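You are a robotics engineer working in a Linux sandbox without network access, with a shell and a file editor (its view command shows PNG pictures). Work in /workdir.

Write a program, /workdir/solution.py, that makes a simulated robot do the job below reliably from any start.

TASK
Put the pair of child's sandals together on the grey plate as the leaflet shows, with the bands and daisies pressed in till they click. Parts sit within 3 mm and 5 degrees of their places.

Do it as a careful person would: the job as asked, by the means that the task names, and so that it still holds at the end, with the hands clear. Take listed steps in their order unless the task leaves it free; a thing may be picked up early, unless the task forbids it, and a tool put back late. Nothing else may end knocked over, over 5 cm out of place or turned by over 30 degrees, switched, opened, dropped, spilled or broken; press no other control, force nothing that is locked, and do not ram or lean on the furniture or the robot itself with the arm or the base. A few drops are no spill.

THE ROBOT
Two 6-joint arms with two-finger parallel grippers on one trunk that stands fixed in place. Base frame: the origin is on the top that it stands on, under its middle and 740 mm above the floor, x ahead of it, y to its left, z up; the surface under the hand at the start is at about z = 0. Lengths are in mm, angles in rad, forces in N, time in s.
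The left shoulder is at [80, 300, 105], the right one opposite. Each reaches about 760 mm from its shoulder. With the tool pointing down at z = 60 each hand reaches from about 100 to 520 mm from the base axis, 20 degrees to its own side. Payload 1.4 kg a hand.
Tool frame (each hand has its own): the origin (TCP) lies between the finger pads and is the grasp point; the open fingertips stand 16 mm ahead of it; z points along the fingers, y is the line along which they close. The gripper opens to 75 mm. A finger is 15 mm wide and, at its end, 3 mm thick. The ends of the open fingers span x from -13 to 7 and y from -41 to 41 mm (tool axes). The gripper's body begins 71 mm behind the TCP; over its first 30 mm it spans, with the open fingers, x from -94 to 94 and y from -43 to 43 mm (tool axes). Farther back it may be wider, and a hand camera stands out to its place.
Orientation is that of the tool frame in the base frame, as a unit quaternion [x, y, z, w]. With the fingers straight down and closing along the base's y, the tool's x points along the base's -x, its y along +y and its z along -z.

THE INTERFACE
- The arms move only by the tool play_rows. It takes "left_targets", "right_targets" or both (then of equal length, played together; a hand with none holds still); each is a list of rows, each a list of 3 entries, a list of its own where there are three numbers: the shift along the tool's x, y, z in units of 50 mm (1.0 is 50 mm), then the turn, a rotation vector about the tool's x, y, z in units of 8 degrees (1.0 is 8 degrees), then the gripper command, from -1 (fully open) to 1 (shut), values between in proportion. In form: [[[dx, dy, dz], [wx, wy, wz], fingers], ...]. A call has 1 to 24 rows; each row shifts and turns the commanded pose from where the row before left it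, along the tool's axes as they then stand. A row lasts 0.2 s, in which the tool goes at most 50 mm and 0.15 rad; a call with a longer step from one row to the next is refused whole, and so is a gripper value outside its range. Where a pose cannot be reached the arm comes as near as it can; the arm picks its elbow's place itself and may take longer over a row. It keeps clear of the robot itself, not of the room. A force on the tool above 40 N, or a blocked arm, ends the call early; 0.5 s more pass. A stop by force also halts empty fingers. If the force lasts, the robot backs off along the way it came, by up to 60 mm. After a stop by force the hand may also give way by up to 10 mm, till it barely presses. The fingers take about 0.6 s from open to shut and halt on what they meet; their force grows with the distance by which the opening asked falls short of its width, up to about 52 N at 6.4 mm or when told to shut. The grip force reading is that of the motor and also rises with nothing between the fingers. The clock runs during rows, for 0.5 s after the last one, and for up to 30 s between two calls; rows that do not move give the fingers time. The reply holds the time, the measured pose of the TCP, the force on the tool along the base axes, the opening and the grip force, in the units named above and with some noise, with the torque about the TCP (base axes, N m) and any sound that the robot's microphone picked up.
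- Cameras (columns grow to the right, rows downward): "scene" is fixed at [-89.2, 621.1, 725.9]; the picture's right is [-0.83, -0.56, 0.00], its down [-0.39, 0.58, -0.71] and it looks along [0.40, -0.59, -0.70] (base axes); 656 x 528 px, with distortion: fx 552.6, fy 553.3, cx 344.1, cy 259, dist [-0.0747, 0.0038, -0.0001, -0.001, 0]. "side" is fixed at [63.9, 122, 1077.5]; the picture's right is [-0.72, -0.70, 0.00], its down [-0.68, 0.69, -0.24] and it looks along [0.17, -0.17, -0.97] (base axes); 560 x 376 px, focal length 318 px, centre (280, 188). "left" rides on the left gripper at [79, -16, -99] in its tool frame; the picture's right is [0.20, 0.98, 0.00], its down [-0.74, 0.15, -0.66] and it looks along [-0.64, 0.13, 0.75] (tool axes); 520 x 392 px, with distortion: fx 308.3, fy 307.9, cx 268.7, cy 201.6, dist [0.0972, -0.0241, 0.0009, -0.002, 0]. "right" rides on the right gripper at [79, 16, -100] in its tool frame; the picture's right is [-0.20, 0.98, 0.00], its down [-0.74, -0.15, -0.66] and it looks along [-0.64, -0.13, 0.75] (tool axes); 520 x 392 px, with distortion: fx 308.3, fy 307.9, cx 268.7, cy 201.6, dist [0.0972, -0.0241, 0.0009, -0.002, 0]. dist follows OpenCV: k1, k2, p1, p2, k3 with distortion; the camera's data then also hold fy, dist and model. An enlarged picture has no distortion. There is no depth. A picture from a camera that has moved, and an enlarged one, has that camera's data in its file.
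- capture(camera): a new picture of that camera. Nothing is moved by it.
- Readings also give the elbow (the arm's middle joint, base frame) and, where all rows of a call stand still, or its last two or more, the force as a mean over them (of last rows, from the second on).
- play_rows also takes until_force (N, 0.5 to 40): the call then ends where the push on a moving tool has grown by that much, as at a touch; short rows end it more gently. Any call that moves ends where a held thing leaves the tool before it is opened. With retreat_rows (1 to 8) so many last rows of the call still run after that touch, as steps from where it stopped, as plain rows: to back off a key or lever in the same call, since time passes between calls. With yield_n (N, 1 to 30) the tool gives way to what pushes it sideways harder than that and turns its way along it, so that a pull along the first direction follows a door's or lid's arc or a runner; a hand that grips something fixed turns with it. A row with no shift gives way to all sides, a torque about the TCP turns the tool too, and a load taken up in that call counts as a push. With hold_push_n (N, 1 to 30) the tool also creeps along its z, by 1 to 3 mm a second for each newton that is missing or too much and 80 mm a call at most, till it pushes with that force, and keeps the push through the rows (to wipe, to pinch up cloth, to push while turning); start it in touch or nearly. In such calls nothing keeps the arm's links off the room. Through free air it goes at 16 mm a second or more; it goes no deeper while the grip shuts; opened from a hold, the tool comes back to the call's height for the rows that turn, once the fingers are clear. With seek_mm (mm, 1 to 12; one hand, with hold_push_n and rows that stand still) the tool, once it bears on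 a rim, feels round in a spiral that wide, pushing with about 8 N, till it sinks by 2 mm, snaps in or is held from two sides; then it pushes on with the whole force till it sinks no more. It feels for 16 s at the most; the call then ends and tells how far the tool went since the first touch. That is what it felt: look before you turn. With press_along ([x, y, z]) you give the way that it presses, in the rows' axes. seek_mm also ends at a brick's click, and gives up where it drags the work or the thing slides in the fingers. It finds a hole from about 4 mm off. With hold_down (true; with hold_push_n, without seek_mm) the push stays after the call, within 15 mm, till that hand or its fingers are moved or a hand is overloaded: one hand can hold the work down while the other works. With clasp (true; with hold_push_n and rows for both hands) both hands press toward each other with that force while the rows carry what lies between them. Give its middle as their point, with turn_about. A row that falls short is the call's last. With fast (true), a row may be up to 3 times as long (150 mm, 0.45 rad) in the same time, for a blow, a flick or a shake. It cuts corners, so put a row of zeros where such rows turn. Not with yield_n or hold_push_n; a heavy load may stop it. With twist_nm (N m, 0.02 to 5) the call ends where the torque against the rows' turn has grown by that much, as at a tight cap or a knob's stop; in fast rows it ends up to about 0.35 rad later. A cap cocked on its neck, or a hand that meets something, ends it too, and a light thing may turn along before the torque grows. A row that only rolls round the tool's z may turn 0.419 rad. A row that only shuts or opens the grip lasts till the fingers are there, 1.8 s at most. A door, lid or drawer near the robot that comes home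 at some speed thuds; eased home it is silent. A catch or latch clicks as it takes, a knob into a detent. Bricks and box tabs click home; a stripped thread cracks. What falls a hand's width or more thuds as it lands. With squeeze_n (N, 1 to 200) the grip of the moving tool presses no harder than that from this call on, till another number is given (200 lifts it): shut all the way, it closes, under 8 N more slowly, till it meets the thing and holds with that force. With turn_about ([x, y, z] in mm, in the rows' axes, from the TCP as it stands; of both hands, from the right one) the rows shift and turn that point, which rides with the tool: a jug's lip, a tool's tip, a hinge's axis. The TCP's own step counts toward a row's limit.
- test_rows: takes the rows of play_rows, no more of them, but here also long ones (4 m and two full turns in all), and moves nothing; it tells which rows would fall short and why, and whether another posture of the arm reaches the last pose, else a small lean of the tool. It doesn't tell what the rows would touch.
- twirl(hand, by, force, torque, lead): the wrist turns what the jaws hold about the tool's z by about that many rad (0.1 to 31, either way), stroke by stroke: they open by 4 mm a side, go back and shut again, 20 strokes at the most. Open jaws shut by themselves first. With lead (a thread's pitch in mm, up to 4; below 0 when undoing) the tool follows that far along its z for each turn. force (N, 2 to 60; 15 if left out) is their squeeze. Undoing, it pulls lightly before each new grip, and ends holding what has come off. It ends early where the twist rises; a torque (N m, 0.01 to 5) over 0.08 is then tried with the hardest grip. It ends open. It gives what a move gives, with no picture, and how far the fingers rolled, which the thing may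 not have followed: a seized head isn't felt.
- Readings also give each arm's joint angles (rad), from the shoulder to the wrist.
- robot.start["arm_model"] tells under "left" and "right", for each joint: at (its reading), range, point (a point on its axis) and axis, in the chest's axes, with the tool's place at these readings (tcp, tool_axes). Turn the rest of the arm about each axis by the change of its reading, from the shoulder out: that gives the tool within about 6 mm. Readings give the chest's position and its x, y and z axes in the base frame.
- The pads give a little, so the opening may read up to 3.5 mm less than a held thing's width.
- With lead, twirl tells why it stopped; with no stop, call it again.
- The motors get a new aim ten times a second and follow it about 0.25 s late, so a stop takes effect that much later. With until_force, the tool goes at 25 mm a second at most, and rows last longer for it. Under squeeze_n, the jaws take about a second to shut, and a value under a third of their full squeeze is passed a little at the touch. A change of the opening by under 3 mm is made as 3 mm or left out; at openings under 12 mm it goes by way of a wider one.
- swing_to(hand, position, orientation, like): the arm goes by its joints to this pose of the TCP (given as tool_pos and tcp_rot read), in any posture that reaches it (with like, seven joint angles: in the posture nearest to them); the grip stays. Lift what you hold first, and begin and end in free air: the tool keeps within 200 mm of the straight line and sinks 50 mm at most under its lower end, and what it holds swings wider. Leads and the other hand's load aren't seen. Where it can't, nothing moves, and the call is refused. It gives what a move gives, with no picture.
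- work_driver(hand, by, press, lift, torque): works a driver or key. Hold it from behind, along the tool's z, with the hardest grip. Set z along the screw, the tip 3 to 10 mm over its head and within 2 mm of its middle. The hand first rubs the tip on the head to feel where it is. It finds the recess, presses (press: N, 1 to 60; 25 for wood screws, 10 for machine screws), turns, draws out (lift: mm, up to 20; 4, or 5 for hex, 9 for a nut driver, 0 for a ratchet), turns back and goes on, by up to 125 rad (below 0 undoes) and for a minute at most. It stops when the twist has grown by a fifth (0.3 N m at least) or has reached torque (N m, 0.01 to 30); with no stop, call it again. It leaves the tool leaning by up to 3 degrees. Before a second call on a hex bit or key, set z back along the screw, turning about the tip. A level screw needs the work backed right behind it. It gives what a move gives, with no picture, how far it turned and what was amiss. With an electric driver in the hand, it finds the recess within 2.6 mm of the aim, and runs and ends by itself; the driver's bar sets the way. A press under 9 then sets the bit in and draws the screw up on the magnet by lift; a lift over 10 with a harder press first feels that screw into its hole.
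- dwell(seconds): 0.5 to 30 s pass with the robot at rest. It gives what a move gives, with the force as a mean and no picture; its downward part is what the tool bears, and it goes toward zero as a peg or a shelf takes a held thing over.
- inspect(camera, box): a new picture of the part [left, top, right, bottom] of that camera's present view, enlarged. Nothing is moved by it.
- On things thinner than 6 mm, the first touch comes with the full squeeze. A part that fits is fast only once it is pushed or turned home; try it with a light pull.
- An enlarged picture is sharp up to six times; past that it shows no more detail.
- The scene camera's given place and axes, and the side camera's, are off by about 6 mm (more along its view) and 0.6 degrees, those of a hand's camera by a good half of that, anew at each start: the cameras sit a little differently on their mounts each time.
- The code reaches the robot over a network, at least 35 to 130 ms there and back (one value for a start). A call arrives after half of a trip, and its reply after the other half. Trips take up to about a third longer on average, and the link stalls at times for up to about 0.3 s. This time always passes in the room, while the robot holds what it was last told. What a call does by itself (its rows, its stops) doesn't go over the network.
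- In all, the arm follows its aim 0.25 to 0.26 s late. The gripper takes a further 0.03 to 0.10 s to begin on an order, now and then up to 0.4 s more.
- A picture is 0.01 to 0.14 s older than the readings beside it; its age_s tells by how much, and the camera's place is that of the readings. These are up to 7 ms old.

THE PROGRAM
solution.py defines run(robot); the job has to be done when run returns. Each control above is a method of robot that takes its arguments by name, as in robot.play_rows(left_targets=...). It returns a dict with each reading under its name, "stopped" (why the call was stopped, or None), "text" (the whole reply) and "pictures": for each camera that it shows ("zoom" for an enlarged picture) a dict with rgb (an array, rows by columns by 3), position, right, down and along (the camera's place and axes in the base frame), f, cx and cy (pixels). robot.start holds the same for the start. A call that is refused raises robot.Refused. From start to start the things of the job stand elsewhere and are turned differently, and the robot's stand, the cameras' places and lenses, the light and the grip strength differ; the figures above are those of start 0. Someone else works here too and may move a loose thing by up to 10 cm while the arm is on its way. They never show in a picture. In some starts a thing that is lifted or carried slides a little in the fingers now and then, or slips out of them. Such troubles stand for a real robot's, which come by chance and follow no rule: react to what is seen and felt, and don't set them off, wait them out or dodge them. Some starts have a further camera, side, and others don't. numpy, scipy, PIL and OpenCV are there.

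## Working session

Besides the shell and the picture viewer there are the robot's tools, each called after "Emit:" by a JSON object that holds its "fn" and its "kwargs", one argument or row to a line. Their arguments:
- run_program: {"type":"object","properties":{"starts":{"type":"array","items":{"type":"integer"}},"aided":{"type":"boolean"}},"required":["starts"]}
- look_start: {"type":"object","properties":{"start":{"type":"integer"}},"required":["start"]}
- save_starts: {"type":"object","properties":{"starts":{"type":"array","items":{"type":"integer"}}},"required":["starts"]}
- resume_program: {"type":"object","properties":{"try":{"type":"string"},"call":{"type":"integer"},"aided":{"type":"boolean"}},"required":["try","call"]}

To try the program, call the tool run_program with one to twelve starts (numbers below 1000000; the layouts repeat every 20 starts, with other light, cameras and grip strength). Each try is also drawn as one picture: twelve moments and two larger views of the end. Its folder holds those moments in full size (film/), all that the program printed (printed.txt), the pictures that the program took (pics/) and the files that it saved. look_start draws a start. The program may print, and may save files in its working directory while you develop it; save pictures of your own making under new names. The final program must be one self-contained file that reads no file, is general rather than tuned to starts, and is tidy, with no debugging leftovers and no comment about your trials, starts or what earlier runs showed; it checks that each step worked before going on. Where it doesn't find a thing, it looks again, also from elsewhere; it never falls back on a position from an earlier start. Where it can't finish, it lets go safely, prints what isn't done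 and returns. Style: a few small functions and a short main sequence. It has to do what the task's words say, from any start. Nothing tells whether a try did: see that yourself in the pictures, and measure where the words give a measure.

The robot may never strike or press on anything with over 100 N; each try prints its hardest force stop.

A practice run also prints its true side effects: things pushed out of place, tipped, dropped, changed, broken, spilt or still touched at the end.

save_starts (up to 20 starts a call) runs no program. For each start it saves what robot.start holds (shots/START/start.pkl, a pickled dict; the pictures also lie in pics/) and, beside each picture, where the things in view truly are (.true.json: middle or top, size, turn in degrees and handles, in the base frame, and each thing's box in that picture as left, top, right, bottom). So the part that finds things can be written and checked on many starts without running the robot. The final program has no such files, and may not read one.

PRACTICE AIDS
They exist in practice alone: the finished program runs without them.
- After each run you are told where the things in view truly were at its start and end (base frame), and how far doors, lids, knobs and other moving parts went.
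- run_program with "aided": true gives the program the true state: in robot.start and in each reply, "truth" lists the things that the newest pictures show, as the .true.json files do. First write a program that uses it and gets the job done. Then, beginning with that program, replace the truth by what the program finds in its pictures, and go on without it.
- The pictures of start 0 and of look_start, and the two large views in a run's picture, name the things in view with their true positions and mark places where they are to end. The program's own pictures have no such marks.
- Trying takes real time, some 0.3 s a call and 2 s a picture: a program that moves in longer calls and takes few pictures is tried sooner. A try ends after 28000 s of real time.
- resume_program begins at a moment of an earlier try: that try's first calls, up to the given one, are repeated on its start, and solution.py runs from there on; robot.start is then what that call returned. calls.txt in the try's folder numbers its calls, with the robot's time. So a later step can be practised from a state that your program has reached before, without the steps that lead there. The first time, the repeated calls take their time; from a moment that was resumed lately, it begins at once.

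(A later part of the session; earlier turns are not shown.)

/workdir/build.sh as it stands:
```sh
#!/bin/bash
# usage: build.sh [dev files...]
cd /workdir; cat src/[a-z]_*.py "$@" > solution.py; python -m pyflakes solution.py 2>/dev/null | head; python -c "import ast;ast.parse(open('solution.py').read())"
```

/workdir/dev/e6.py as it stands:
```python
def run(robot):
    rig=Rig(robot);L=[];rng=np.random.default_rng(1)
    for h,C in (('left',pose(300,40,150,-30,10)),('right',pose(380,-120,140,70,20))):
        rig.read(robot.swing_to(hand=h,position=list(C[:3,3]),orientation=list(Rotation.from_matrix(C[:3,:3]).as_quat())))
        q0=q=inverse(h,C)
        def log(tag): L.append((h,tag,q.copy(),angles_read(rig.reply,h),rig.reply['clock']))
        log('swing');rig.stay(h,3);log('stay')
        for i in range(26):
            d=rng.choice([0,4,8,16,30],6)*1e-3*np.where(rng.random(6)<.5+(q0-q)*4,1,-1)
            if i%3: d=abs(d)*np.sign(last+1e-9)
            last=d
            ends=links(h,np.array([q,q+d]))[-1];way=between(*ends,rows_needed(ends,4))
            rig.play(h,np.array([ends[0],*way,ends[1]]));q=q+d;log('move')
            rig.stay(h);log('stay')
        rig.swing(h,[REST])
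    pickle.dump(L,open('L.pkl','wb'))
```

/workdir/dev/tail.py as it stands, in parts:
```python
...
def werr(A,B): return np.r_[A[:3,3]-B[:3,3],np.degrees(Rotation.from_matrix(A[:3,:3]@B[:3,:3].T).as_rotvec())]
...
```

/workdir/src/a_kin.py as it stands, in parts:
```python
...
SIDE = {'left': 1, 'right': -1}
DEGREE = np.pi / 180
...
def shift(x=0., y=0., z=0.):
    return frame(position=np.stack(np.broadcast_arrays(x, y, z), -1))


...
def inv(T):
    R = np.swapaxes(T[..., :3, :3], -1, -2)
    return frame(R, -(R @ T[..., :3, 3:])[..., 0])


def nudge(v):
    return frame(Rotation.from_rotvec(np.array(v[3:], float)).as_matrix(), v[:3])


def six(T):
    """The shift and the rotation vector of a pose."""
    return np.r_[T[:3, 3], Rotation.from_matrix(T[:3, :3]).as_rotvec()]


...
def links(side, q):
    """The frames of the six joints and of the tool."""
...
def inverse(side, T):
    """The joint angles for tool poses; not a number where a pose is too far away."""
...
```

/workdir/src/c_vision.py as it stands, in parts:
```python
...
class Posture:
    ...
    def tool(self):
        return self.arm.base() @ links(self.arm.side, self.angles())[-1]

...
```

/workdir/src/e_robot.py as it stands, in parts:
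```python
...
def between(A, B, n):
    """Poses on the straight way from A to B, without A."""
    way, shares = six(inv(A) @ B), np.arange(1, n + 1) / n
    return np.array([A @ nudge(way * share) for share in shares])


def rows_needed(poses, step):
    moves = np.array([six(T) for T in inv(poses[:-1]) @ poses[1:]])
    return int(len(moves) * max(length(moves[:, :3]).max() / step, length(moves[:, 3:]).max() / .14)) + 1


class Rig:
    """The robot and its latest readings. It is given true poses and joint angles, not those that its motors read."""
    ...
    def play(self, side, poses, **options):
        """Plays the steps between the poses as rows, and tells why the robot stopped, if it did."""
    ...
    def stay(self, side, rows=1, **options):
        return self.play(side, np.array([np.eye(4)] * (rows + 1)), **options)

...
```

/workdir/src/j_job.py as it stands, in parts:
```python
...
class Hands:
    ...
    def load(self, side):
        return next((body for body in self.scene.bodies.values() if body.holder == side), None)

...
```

```bash
cd /workdir/dev && cat > w2.py <<'E'
from lib import *
np.set_printoptions(linewidth=200)
D=np.array([1,4,2,7,8.5,7.5])*1e-3
R=[]
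for f in sorted(glob.glob('/workdir/runs/021_start*/L.pkl')):
    L=pickle.load(open(f,'rb'))
    for h in ('left','right'):
        X=[l for l in L if l[0]==h][1::2];C=np.array([l[2] for l in X]);M=np.array([l[3] for l in X])
        tip=lambda q:(links(h,q)[-1]@shift(z=45))[:,:3,3]
        P=[M[0]]
        for c in C[1:]: P.append(np.clip(P[-1],c-D,c+D))
        P=np.array(P);P2=np.r_[M[:1],np.clip(M[:-1],C[1:]-D,C[1:]+D)];P3=np.r_[M[:1],M[:-1]+C[1:]-C[:-1]];P4=P+np.r_[M[:1]*0,(M-P)[:-1]]
        print(h,'open',(tip(M)-tip(C)).std(0),'play',(tip(M)-tip(P)).std(0),'playM',(tip(M)-tip(P2)).std(0),'integ',(tip(M)-tip(P3)).std(0),'play+int',(tip(M)-tip(P4)).std(0))
        R.append((h,C,M,P))
for h in SIDE:
    E=np.array([(M-P)*1e3 for s,C,M,P in R if s==h]);print(h,'residual rms',E.std((0,1)),'common',E.mean(0).std(0),'between',(E-E.mean(0)).std((0,1)))
    print(np.corrcoef(E.reshape(-1,6).T))
    C=[C for s,C,M,P in R if s==h][0]
    for j in (2,): 
        o=np.argsort(C[:,j]);print(np.c_[C[o,j]*1e3,np.r_[0,np.diff(C[:,j])][o]*1e3,E[:,o,j].T].round().astype(int).T)
E
python w2.py
```

```text
left open [1.77 1.6  1.09] play [0.63 0.63 0.61] playM [0.58 0.59 0.55] integ [1.42 1.24 1.31] play+int [1.   0.82 0.86]
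right open [1.95 1.59 1.13] play [0.76 0.71 0.73] playM [0.6  0.7  0.68] integ [1.48 1.32 0.99] play+int [0.81 0.89 0.8 ]
left open [1.54 1.54 0.95] play [0.92 0.7  0.92] playM [0.69 0.68 0.77] integ [1.45 1.28 1.3 ] play+int [0.92 0.94 1.05]
right open [2.33 1.45 1.42] play [0.83 0.79 0.88] playM [0.85 0.82 0.87] integ [1.96 1.41 1.35] play+int [1.19 1.03 0.95]
left open [1.53 1.57 0.9 ] play [0.64 0.6  0.68] playM [0.59 0.6  0.66] integ [1.31 0.95 1.22] play+int [0.85 0.82 0.8 ]
right open [2.02 1.5  1.47] play [0.85 0.58 0.77] playM [0.81 0.61 0.83] integ [1.93 1.35 1.53] play+int [1.16 0.69 1.13]
left residual rms [1.72 2.29 3.81 2.94 2.24 2.67] common [0.83 1.5  2.8  2.08 1.43 1.53] between [1.51 1.73 2.58 2.08 1.72 2.2 ]
[[ 1.    0.05 -0.01  0.09  0.43  0.5 ]
 [ 0.05  1.   -0.63  0.44  0.09  0.15]
 [-0.01 -0.63  1.   -0.67 -0.14 -0.11]
 [ 0.09  0.44 -0.67  1.    0.06  0.09]
 [ 0.43  0.09 -0.14  0.06  1.    0.13]
 [ 0.5   0.15 -0.11  0.09  0.13  1.  ]]
[[1238 1268 1286 1290 1294 1298 1316 1318 1318 1320 1326 1326 1326 1326 1334 1336 1342 1342 1342 1342 1346 1346 1358 1358 1366 1374 1376]
 [ -30  -30  -30    4    4    4  -30   -8    0    0    8  -16    0  -16    8   16  -16  -16    8   16    4  -30   16  -16   30    8   30]
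 [  -4    1    0    2    3   -8    3   -2   -8    0    1    5   -1    2    1   -2    2    2    0   -3    0   -2    0   -6    1    5    1]
 [   3    1   -2    4    0   -8    0   -2  -13    0   -1   -5   -1    0    0   -2    2    0   13   -7    3    6    2    1    4    2   -4]
 [   3   -5   -2   -2    0   -4   -4   -1   -6    0   -5   -2    2    2    1   -1    3    2    4    6    0   -4    4   -2    4    2    3]]
right residual rms [1.68 3.08 3.67 2.98 2.16 2.52] common [1.02 2.24 1.93 1.67 1.66 1.82] between [1.33 2.11 3.12 2.47 1.38 1.74]
[[ 1.    0.18  0.03 -0.21  0.31  0.18]
 [ 0.18  1.   -0.71  0.31  0.03  0.11]
 [ 0.03 -0.71  1.   -0.5   0.01 -0.09]
 [-0.21  0.31 -0.5   1.   -0.21  0.01]
 [ 0.31  0.03  0.01 -0.21  1.    0.26]
 [ 0.18  0.11 -0.09  0.01  0.26  1.  ]]
[[1344 1348 1352 1368 1368 1374 1376 1404 1412 1442 1450 1476 1480 1480 1480 1488 1492 1496 1496 1496 1506 1510 1514 1518 1522 1522 1526]
 [ -30    4    4   16    0  -30    8   -8  -30   -8  -30    0    0    4   -8   -4  -30    0   16    0   -4   -8    8   -8    8    0   30]
 [   3    3    1    4    2   -1    8    2    0   -1   -2    0    0    0   -2   -5    0    2    2    2    2    3    5    4   -3    0    1]
 [   0   -6    3    1    1   -1   -6    4    0    1    0    0   -1    2    2    2   -2    2   -2   -2   -5   -8   -2   -5   -3    2   -9]
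 [   0    5    6    9    9   -2    5  -10    0   -4   -2    0    4   -5    2    7    0    5   -2   -2    2   -4   -1    0    2    2   -2]]
```

```bash
cd /workdir && sed -i 's/rows_needed(ends,4))/rows_needed(ends,.8))/; s/rng.choice(\[0,4,8,16,30\],6)/rng.choice([0,4,8,12,20],6)/' dev/e6.py && ./build.sh dev/tail.py dev/e6.py
```

```text
(no output)
```

Emit:
{"fn": "run_program", "kwargs": {
  "starts": [3]
}}

```text
start 3: the program ran to its end; ended at 183 s after 110 calls; force stops 0; side effects: none; picture: runs/022_start3/film.png
truly, at the start (base frame, mm): sandal assembly plate middle [311.0, 77.0, 8.0], turned -87.0 degrees; left sandal tread middle [235.0, 227.0, 25.0], turned -17.0 degrees; left cork platform middle [323.0, 357.0, 23.0], turned 0.0 degrees; left footbed middle [323.0, 457.0, 19.0], turned 0.0 degrees; right sandal tread middle [282.0, -75.0, 27.0], turned 18.0 degrees; right cork platform middle [321.0, -207.0, 23.0], turned 0.0 degrees; right footbed middle [321.0, -307.0, 19.0], turned 0.0 degrees; instep band middle [533.0, 436.0, 13.0], turned -152.0 degrees; middle band middle [501.0, 253.0, 32.0], turned 0.0 degrees; left toe band middle [507.0, 352.0, 20.0], turned -77.0 degrees; daisy stud middle [450.0, 308.0, 21.0], turned -90.0 degrees; instep band middle [520.0, -395.0, 8.0], turned 123.0 degrees; middle band middle [499.0, -102.0, 32.0], turned 0.0 degrees; right toe band middle [499.0, -212.0, 31.0], turned 0.0 degrees; daisy stud middle [455.0, -248.0, 15.0], turned 154.0 degrees; left sandal parts board middle [365.0, 358.0, 11.0], turned -90.0 degrees
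truly, at the end (base frame, mm): sandal assembly plate middle [311.0, 77.0, 8.0], turned -87.0 degrees; left sandal tread middle [235.0, 227.0, 25.0], turned -17.0 degrees; left cork platform middle [323.0, 357.0, 23.0], turned 0.0 degrees; left footbed middle [323.0, 457.0, 19.0], turned 0.0 degrees; right sandal tread middle [282.0, -75.0, 27.0], turned 18.0 degrees; right cork platform middle [321.0, -207.0, 23.0], turned 0.0 degrees; right footbed middle [321.0, -307.0, 19.0], turned 0.0 degrees; instep band middle [533.0, 436.0, 13.0], turned -152.0 degrees; middle band middle [501.0, 253.0, 32.0], turned 0.0 degrees; left toe band middle [507.0, 352.0, 20.0], turned -77.0 degrees; daisy stud middle [450.0, 308.0, 21.0], turned -90.0 degrees; instep band middle [520.0, -395.0, 8.0], turned 123.0 degrees; middle band middle [499.0, -102.0, 32.0], turned 0.0 degrees; right toe band middle [499.0, -212.0, 31.0], turned 0.0 degrees; daisy stud middle [455.0, -248.0, 15.0], turned 154.0 degrees; left sandal parts board middle [365.0, 358.0, 11.0], turned -90.0 degrees
```

```bash
cd /workdir/dev && sed -i 's/021_start/022_start/' w2.py && python w2.py | grep -v '^ \?\[' ; python - <<'E'
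import pickle,numpy as np
L=pickle.load(open('/workdir/runs/022_start3/L.pkl','rb'))
X=[l for l in L if l[0]=='left'];C=np.array([l[2] for l in X])*1e3;M=np.array([l[3] for l in X])*1e3
for i in range(2,len(X),2): print(' '.join('%4d'%v for v in np.round(C[i]-C[i-1])),' | ',' '.join('%4d'%v for v in np.round(M[i]-C[i])),' | ',' '.join('%4d'%v for v in np.round(M[i+1]-M[i])))
E
```

```text
left open [1.65 1.23 1.16] play [1.15 1.16 1.15] playM [1.03 0.77 1.01] integ [1.35 1.17 1.32] play+int [1.4  1.04 1.26]
right open [2.49 2.03 1.12] play [1.25 0.94 1.13] playM [1.14 0.97 0.86] integ [1.61 1.34 1.21] play+int [1.02 0.78 1.2 ]
left residual rms [2.24 3.65 6.98 5.22 2.98 2.96] common [2.24 3.65 6.98 5.22 2.98 2.96] between [0. 0. 0. 0. 0. 0.]
right residual rms [2.56 3.29 4.66 3.73 2.57 4.49] common [2.56 3.29 4.66 3.73 2.57 4.49] between [0. 0. 0. 0. 0. 0.]
  -8    8   12  -20    0    0  |     0   -4    1    4   -7   -7  |     0    0    0    0    0    0
   0    0   20  -12   20    8  |    -1    1   -3    7  -12  -11  |     0    0    0    0    2    0
  20    4    8   -4    0   12  |     0    4   -7    6   -6   -6  |     0    0    0    0    0    0
 -20    4  -12    0   -4  -20  |    -5    5  -15    6   -4    4  |     0    0    0    0    0   -2
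  -8    0  -12    8  -20   -8  |     3    5  -10    1    7   10  |     0    0    0    0    0    0
  -8    8  -12    8  -20  -12  |     4    3  -12    0    8   10  |    -2    0    0    2    0   -2
  -4    0    8    0    4  -20  |     3    1    0    0    4    5  |    -2    0    0    0    0    0
  -4   12    8   20   20   -4  |     2   -2   -5   -6   -7    4  |     0    0    0    0    0    0
  -4   20   12    8    8   -8  |     2   -5   -5   -4   -5    3  |     0    0    0    0    0    0
  -4    4  -12   12   20    4  |    -3    0   -7   -5  -13   -1  |     0    0    0    0    2    0
   0   12  -12    0    8    4  |    -4   10  -24   11  -14   -5  |     0    0    0    0    0    0
   0   12   -8   12    0    8  |    -3    2  -14   -1   -8  -13  |     0    2    0    1    0    0
  12  -20    0   -4    0    4  |    -6   15  -21   11  -10  -13  |     0   -4    1    0    0    2
   0   -8    8  -12    8    8  |    -2   12  -21   18  -11  -12  |     0    0    2   -2    0    3
   0    0    0   -4    8    4  |    -4   12  -17   13  -12  -13  |     0    0    0    0    0    0
 -12  -12   12   -8    4   20  |     1   12  -21   14   -7  -12  |     0    0    2   -1    0    0
 -20   -8    4  -12   20    4  |     0   10  -12   11  -10  -14  |     0    0   -2    0    0    0
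 -12  -20   20    0   20   12  |     0    9   -8    5  -14  -16  |     0    0    0    0    0    0
   0   12  -20   12  -12   -8  |     2    0   -7   -3   -2   -8  |     0    0    0    0    0    0
  20    4  -20   12  -12   -4  |    -6    7  -13    1    1   -4  |     0    0    0    0    0    0
   8   12  -20    8  -12   -4  |    -4    5   -7   -6    4    0  |     0    0    0    0    0    0
   4  -12    4  -20  -12   12  |    -4   15  -15    7    2  -12  |     0    0    0   -1    0    0
  12    0    4   -4    0    8  |    -2   14  -17   10    2  -13  |     0    0    2    0    0    0
   4    4    4  -12   12    4  |    -1   10  -12    8   -8  -10  |     0    0    0    0    0    0
   8    0  -20    0   -4   12  |     0   10  -10    4   -4  -11  |     0    0    0    0    0    0
  12   12  -20    4   -8    0  |    -2   -1   -5   -2    4   -8  |     0    0    0    0    0    0
```

```bash
cd /workdir/dev && cat > w3.py <<'E'
from lib import *
np.set_printoptions(linewidth=200)
D=np.array([1,4,2,7,8.5,7.5])*1e-3
for run,step in (('021_start3',4),('022_start3',.8)):
    L=pickle.load(open(f'/workdir/runs/{run}/L.pkl','rb'))
    for h in SIDE:
        X=[l for l in L if l[0]==h][1::2];C0=np.array([l[2] for l in X]);M=np.array([l[3] for l in X])
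        for dec in (9,3,2):
            T=links(h,C0[0])[-1];C=[C0[0]]
            for a,b in zip(C0,C0[1:]):
                ends=links(h,np.array([a,b]))[-1];P=np.array([ends[0],*between(*ends,rows_needed(ends,step))])
                for m in inv(P[:-1])@P[1:]:
                    u=np.r_[[50]*3,[8*DEGREE]*3];T=T@nudge(np.round(six(m)/u,dec)*u)
                C.append(inverse(h,T))
            C=np.array(C);P=[M[0]]
            for c in C[1:]: P.append(np.clip(P[-1],c-D,c+D))
            print(run,h,dec,((M-np.array(P))*1e3).std(0))
            if dec==9 and h=='left' and step<1:
                for p,m,c,c0 in zip(P[1:],M[1:],C[1:],C): print('    ',werr(links(h,c)[-1],links(h,c0)[-1]),werr(links(h,m)[-1],links(h,p)[-1]))
E
python w3.py
```

```text
021_start3 left 9 [2.16 2.43 4.74 3.21 2.31 3.01]
021_start3 left 3 [2.1  2.37 4.74 3.18 2.33 3.02]
021_start3 left 2 [2.34 4.47 8.4  4.82 2.68 4.33]
021_start3 right 9 [1.75 3.21 3.35 2.6  1.92 2.35]
021_start3 right 3 [1.79 3.47 3.45 2.52 2.   2.47]
021_start3 right 2 [5.08 5.14 8.84 5.16 2.96 3.86]
022_start3 left 9 [2.24 3.65 6.98 5.22 2.98 2.96]
     [ 3.97 -0.05 -5.69  0.   -0.    0.46] [ 0.22  0.25 -0.9   0.05  0.02 -0.07]
     [ 1.33  2.94 -5.04  1.04 -0.46  0.64] [ 0.46  0.12 -1.57  0.15  0.26 -0.11]
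     [-5.87 -4.86 -3.34  0.23  0.36 -0.47] [ 0.86 -1.22 -1.61  0.18  0.03  0.03]
     [ 7.02  3.18  1.63 -0.31 -0.22 -0.02] [ 4.42 -1.32  1.01 -0.29 -0.35  0.02]
     [ 0.27 -0.47  3.05 -0.88  0.62 -0.18] [ 0.68 -2.52 -0.21 -0.11  0.08 -0.01]
     [ 0.56 -0.51  0.39 -0.53  0.91 -0.4 ] [ 0.15 -1.09  0.96  0.07  0.16 -0.05]
     [ 0.75  3.42 -2.    0.63  0.06 -0.87] [-1.61  1.37 -2.3   0.58  0.63 -0.16]
     [-0.96  7.9  -5.78  2.45  0.81  0.15] [ 0.11 -0.32 -0.09  0.1  -0.02 -0.26]
     [-0.84  5.14 -9.17  1.98  1.3  -0.18] [-0.02  0.35  0.94  0.14 -0.14 -0.31]
     [ 3.11  3.32  1.73  0.95 -0.64  0.54] [ 1.7  -0.3   0.65 -0.18  0.03 -0.05]
     [ 2.93 -1.24 -1.22  0.3  -0.32  0.26] [ 1.66 -0.44  1.56  0.05  0.52 -0.01]
     [-0.82  0.33 -1.84  0.59  0.65  0.46] [ 2.37 -0.18  1.    0.02 -0.01 -0.1 ]
     [-2.61 -3.54  6.45 -0.99 -0.98 -0.46] [ 2.03  0.04  2.88 -0.07  0.07  0.07]
     [ 1.45 -0.05  0.54 -0.22 -0.81  0.49] [ 0.99 -1.26  1.3  -0.08  0.15 -0.05]
     [ 1.54  0.1  -0.06  0.13 -0.49  0.27] [ 1.65 -0.93  0.78 -0.13  0.15 -0.17]
     [ 2.26  3.44  0.99 -0.32 -0.49  1.84] [ 1.81 -1.43  1.28 -0.01 -0.13 -0.26]
     [ 8.3   6.16  1.64  0.15 -1.45  1.5 ] [ 1.29 -0.97  0.75 -0.07  0.03 -0.34]
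     [ 1.17  8.5   2.    0.71 -0.79  1.5 ] [ 0.99 -1.46 -0.42 -0.26  0.15 -0.47]
     [ 0.13 -2.37  0.88 -0.27  0.64 -0.53] [ 0.26 -1.74  0.67 -0.25  0.15 -0.59]
     [-4.83 -7.56  3.49 -0.62  0.3  -1.45] [ 1.44 -0.44 -0.17 -0.06  0.52 -0.26]
     [-1.27 -5.23  0.79 -0.46  0.47 -0.76] [ 1.55 -0.89 -1.02 -0.06  0.27 -0.3 ]
     [-0.02 -5.46  2.76 -1.72 -0.66  0.36] [ 2.33 -2.11 -0.75 -0.3   0.18 -0.32]
     [-3.04 -3.48 -1.02 -0.08  0.01 -0.24] [ 1.05 -2.02 -0.38 -0.2   0.31 -0.32]
     [ 1.9  -1.34 -2.37  0.28 -0.64  0.1 ] [ 0.86 -2.06 -1.12 -0.1   0.27 -0.19]
     [ 0.2  -5.99  4.88 -1.1  -0.62  0.18] [ 1.58 -3.28 -0.65 -0.33  0.03 -0.31]
     [-1.58 -6.61  0.81 -0.48  0.17 -0.76] [ 1.43 -2.31  0.53 -0.53 -0.12 -0.03]
022_start3 left 3 [2.26 4.24 8.4  5.67 2.47 3.32]
022_start3 left 2 [ 5.04 11.61 22.13  9.64  8.13 11.62]
022_start3 right 9 [2.56 3.29 4.66 3.73 2.57 4.49]
022_start3 right 3 [3.44 3.32 4.89 3.91 2.74 4.98]
022_start3 right 2 [ 6.37 28.09 30.72 16.55  7.96 14.72]
```

```bash
cd /workdir && grep -n "" runs/020_start0/calls.txt | sed -n '290,297p' && cat > dev/e5.py <<'E'
def run(robot):
    rig=Rig(robot);h='right';rig.fingers[h]=1
    def show(tag): r=rig.reply;print(tag,r[h+'_tool_pos'],r[h+'_ft_force'],r.get('heard'),r['stopped'])
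    show('start')
    for i in range(12):
        T=rig.tool(h);rig.play(h,np.array([T,shift(z=-1)@T]));show(i)
    for i in range(2):
        T=rig.tool(h);rig.play(h,np.array([T,shift(z=6)@T]));show('up')
    for f in (10,24):
        T=rig.tool(h);rig.play(h,np.array([shift(z=-1.5*i)@T for i in range(20)]),until_force=f);show('until')
        rig.stay(h);show('stay')
E
./build.sh dev/tail.py dev/e5.py
```

```text
290:290 351.7 s inspect
291:291 353.1 s play_rows
292:292 353.9 s play_rows
293:293 354.0 s inspect
294:294 356.9 s play_rows
295:295 359.5 s play_rows
296:296 359.6 s inspect
297:297 360.7 s play_rows
```

Emit:
{"fn": "resume_program", "kwargs": {
  "try": "runs/020_start0",
  "call": 294
}}

```text
start 0: the program crashed; ended at 357 s after 0 calls; force stops 0; side effects: sandal instep l is still touched; picture: runs/023_start0/film.png
truly, at the start (base frame, mm): sandal assembly plate middle [310.0, -40.0, 8.0], turned -90.0 degrees; left sandal tread middle [277.0, 95.0, 25.0], turned 23.0 degrees; left cork platform middle [301.0, 240.0, 23.0], turned 5.0 degrees; left footbed middle [293.0, 340.0, 19.0], turned 5.0 degrees; right sandal tread middle [285.0, -170.0, 29.0], turned 142.0 degrees; right cork platform middle [303.0, -322.0, 23.0], turned 0.0 degrees; right footbed middle [303.0, -422.0, 19.0], turned 0.0 degrees; instep band middle [553.0, 379.0, 8.0], turned -93.0 degrees; middle band middle [487.0, 151.0, 32.0], turned 5.0 degrees; left toe band middle [585.0, 272.0, 8.0], turned 119.0 degrees; daisy stud middle [434.0, 274.0, 15.0], turned -36.0 degrees; instep band middle [485.0, -379.0, 19.0], turned -74.0 degrees; middle band middle [481.0, -218.0, 32.0], turned 0.0 degrees; right toe band middle [563.0, -312.0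, 8.0], turned 92.0 degrees; daisy stud middle [439.0, -245.0, 15.0], turned -131.0 degrees; right sandal parts board middle [345.0, -323.0, 11.0], turned -90.0 degrees
truly, at the end (base frame, mm): sandal assembly plate middle [310.0, -40.0, 8.0], turned -90.0 degrees; left sandal tread middle [308.0, 9.0, 21.0], turned 0.0 degrees; left cork platform middle [308.0, 9.0, 21.0], turned 0.0 degrees; left footbed middle [308.0, 10.0, 31.0], turned 0.0 degrees; right sandal tread middle [310.0, -91.0, 21.0], turned 0.0 degrees; right cork platform middle [310.0, -90.0, 21.0], turned 0.0 degrees; right footbed middle [309.0, -91.0, 31.0], turned 0.0 degrees; instep band middle [301.0, 13.0, 52.0], turned -179.0 degrees; middle band middle [487.0, 151.0, 32.0], turned 5.0 degrees; left toe band middle [585.0, 272.0, 8.0], turned 119.0 degrees; daisy stud middle [434.0, 274.0, 15.0], turned -36.0 degrees; instep band middle [485.0, -379.0, 19.0], turned -74.0 degrees; middle band middle [481.0, -218.0, 32.0], turned 0.0 degrees; right toe band middle [563.0, -312.0, 8.0], turned 92.0 degrees; daisy stud middle [439.0, -245.0, 15.0], turned -131.0 degrees; duster middle [264.0, 505.0, 19.0], its own corners [[333.0, 550.0, 1.0], [312.0, 476.0, 18.0], [174.0, 454.0, 1.0], [177.0, 536.0, 11.0]], 24% lying open
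Traceback (most recent call last):
  File "solution.py", line 1690, in run
    rig=Rig(robot);h='right';rig.fingers[h]=1
  File "solution.py", line 944, in __init__
    self.lenses = {side: robot.start['pictures'][side] for side in SIDE}
                         ~~~~~~~~~~~~~~~~~~~~~~~^^^^^^
KeyError: 'left'
```

```bash
cd /workdir && sed -i "s/    rig=Rig(robot);h='right';rig.fingers\[h\]=1/    rig=fetch('\/workdir\/runs\/020_start0\/cp251.pkl',robot).rig;rig.read(robot.start);h='right';rig.fingers[h]=1/" dev/e5.py && ./build.sh dev/tail.py dev/e5.py
```

```text
(no output)
```

Emit:
{"fn": "resume_program", "kwargs": {
  "try": "runs/020_start0",
  "call": 294
}}

```text
start 0: the program ran to its end; ended at 373 s after 18 calls; force stops 0; side effects: sandal instep l is still touched; picture: runs/024_start0/film.png
truly, at the start (base frame, mm): sandal assembly plate middle [310.0, -40.0, 8.0], turned -90.0 degrees; left sandal tread middle [277.0, 95.0, 25.0], turned 23.0 degrees; left cork platform middle [301.0, 240.0, 23.0], turned 5.0 degrees; left footbed middle [293.0, 340.0, 19.0], turned 5.0 degrees; right sandal tread middle [285.0, -170.0, 29.0], turned 142.0 degrees; right cork platform middle [303.0, -322.0, 23.0], turned 0.0 degrees; right footbed middle [303.0, -422.0, 19.0], turned 0.0 degrees; instep band middle [553.0, 379.0, 8.0], turned -93.0 degrees; middle band middle [487.0, 151.0, 32.0], turned 5.0 degrees; left toe band middle [585.0, 272.0, 8.0], turned 119.0 degrees; daisy stud middle [434.0, 274.0, 15.0], turned -36.0 degrees; instep band middle [485.0, -379.0, 19.0], turned -74.0 degrees; middle band middle [481.0, -218.0, 32.0], turned 0.0 degrees; right toe band middle [563.0, -312.0, 8.0], turned 92.0 degrees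; daisy stud middle [439.0, -245.0, 15.0], turned -131.0 degrees; right sandal parts board middle [345.0, -323.0, 11.0], turned -90.0 degrees
truly, at the end (base frame, mm): sandal assembly plate middle [310.0, -40.0, 8.0], turned -90.0 degrees; left sandal tread middle [309.0, 10.0, 21.0], turned 0.0 degrees; left cork platform middle [308.0, 10.0, 21.0], turned 0.0 degrees; left footbed middle [308.0, 10.0, 31.0], turned 0.0 degrees; right cork platform middle [310.0, -90.0, 21.0], turned 0.0 degrees; right footbed middle [309.0, -91.0, 31.0], turned 0.0 degrees; instep band middle [302.0, 14.0, 51.0], turned -180.0 degrees; middle band middle [487.0, 151.0, 32.0], turned 5.0 degrees; left toe band middle [585.0, 272.0, 8.0], turned 119.0 degrees; daisy stud middle [434.0, 274.0, 15.0], turned -36.0 degrees; instep band middle [485.0, -379.0, 19.0], turned -74.0 degrees; middle band middle [481.0, -218.0, 32.0], turned 0.0 degrees; right toe band middle [563.0, -312.0, 8.0], turned 92.0 degrees; daisy stud middle [439.0, -245.0, 15.0], turned -131.0 degrees; duster middle [264.0, 505.0, 19.0], its own corners [[333.0, 550.0, 1.0], [312.0, 476.0, 18.0], [174.0, 454.0, 1.0], [177.0, 536.0, 11.0]], 24% lying open; left sandal parts board middle [343.0, 244.0, 11.0], turned -85.0 degrees
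start [305.3, 25.3, 95.9] [2.2, 1.6, 7.7] None None
0 [305.1, 25.3, 95.6] [2.1, 1.1, 10.4] None None
1 [305.4, 25.4, 95.3] [1.6, -0.1, 9.9] None None
2 [305.1, 25.3, 94.8] [1.4, 1.4, 15.1] None None
3 [305.8, 24.8, 94.6] [0.5, -0.9, 13.1] None None
4 [305.5, 25.2, 94.1] [-0.7, -0.6, 14.8] None None
5 [305.3, 24.8, 93.2] [0.3, -1.3, 17.1] snap None
6 [305.2, 24.8, 93.4] [-0.7, -0.2, 18.0] None None
7 [305.1, 24.9, 93.2] [0.0, -0.2, 18.3] None None
8 [305.2, 24.9, 93.0] [0.6, -1.8, 20.1] None None
9 [305.2, 25.0, 92.8] [1.0, -2.0, 22.1] None None
10 [305.2, 25.2, 92.6] [-0.3, -2.5, 24.3] None None
11 [305.1, 25.0, 92.1] [-1.3, -2.2, 25.0] None None
up [306.0, 25.0, 93.4] [-2.9, -3.6, 13.0] None None
up [305.9, 25.7, 94.4] [-3.2, -5.9, 2.8] None None
until [305.7, 25.8, 95.1] [-1.1, -4.1, 0.8] None stopped in row 3 (right hand): the force on the tool changed by as much as was asked; the commanded pose now lies on the row's line, as far along as the tool got
stay [305.5, 26.2, 95.2] [-3.2, -5.8, 0.1] None None
until [306.5, 25.9, 94.9] [-3.5, -4.9, 0.9] None stopped in row 12 (right hand): the force on the tool changed by as much as was asked; the commanded pose now lies on the row's line, as far along as the tool got
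stay [306.0, 26.4, 94.9] [-2.5, -5.9, 1.0] None None
```

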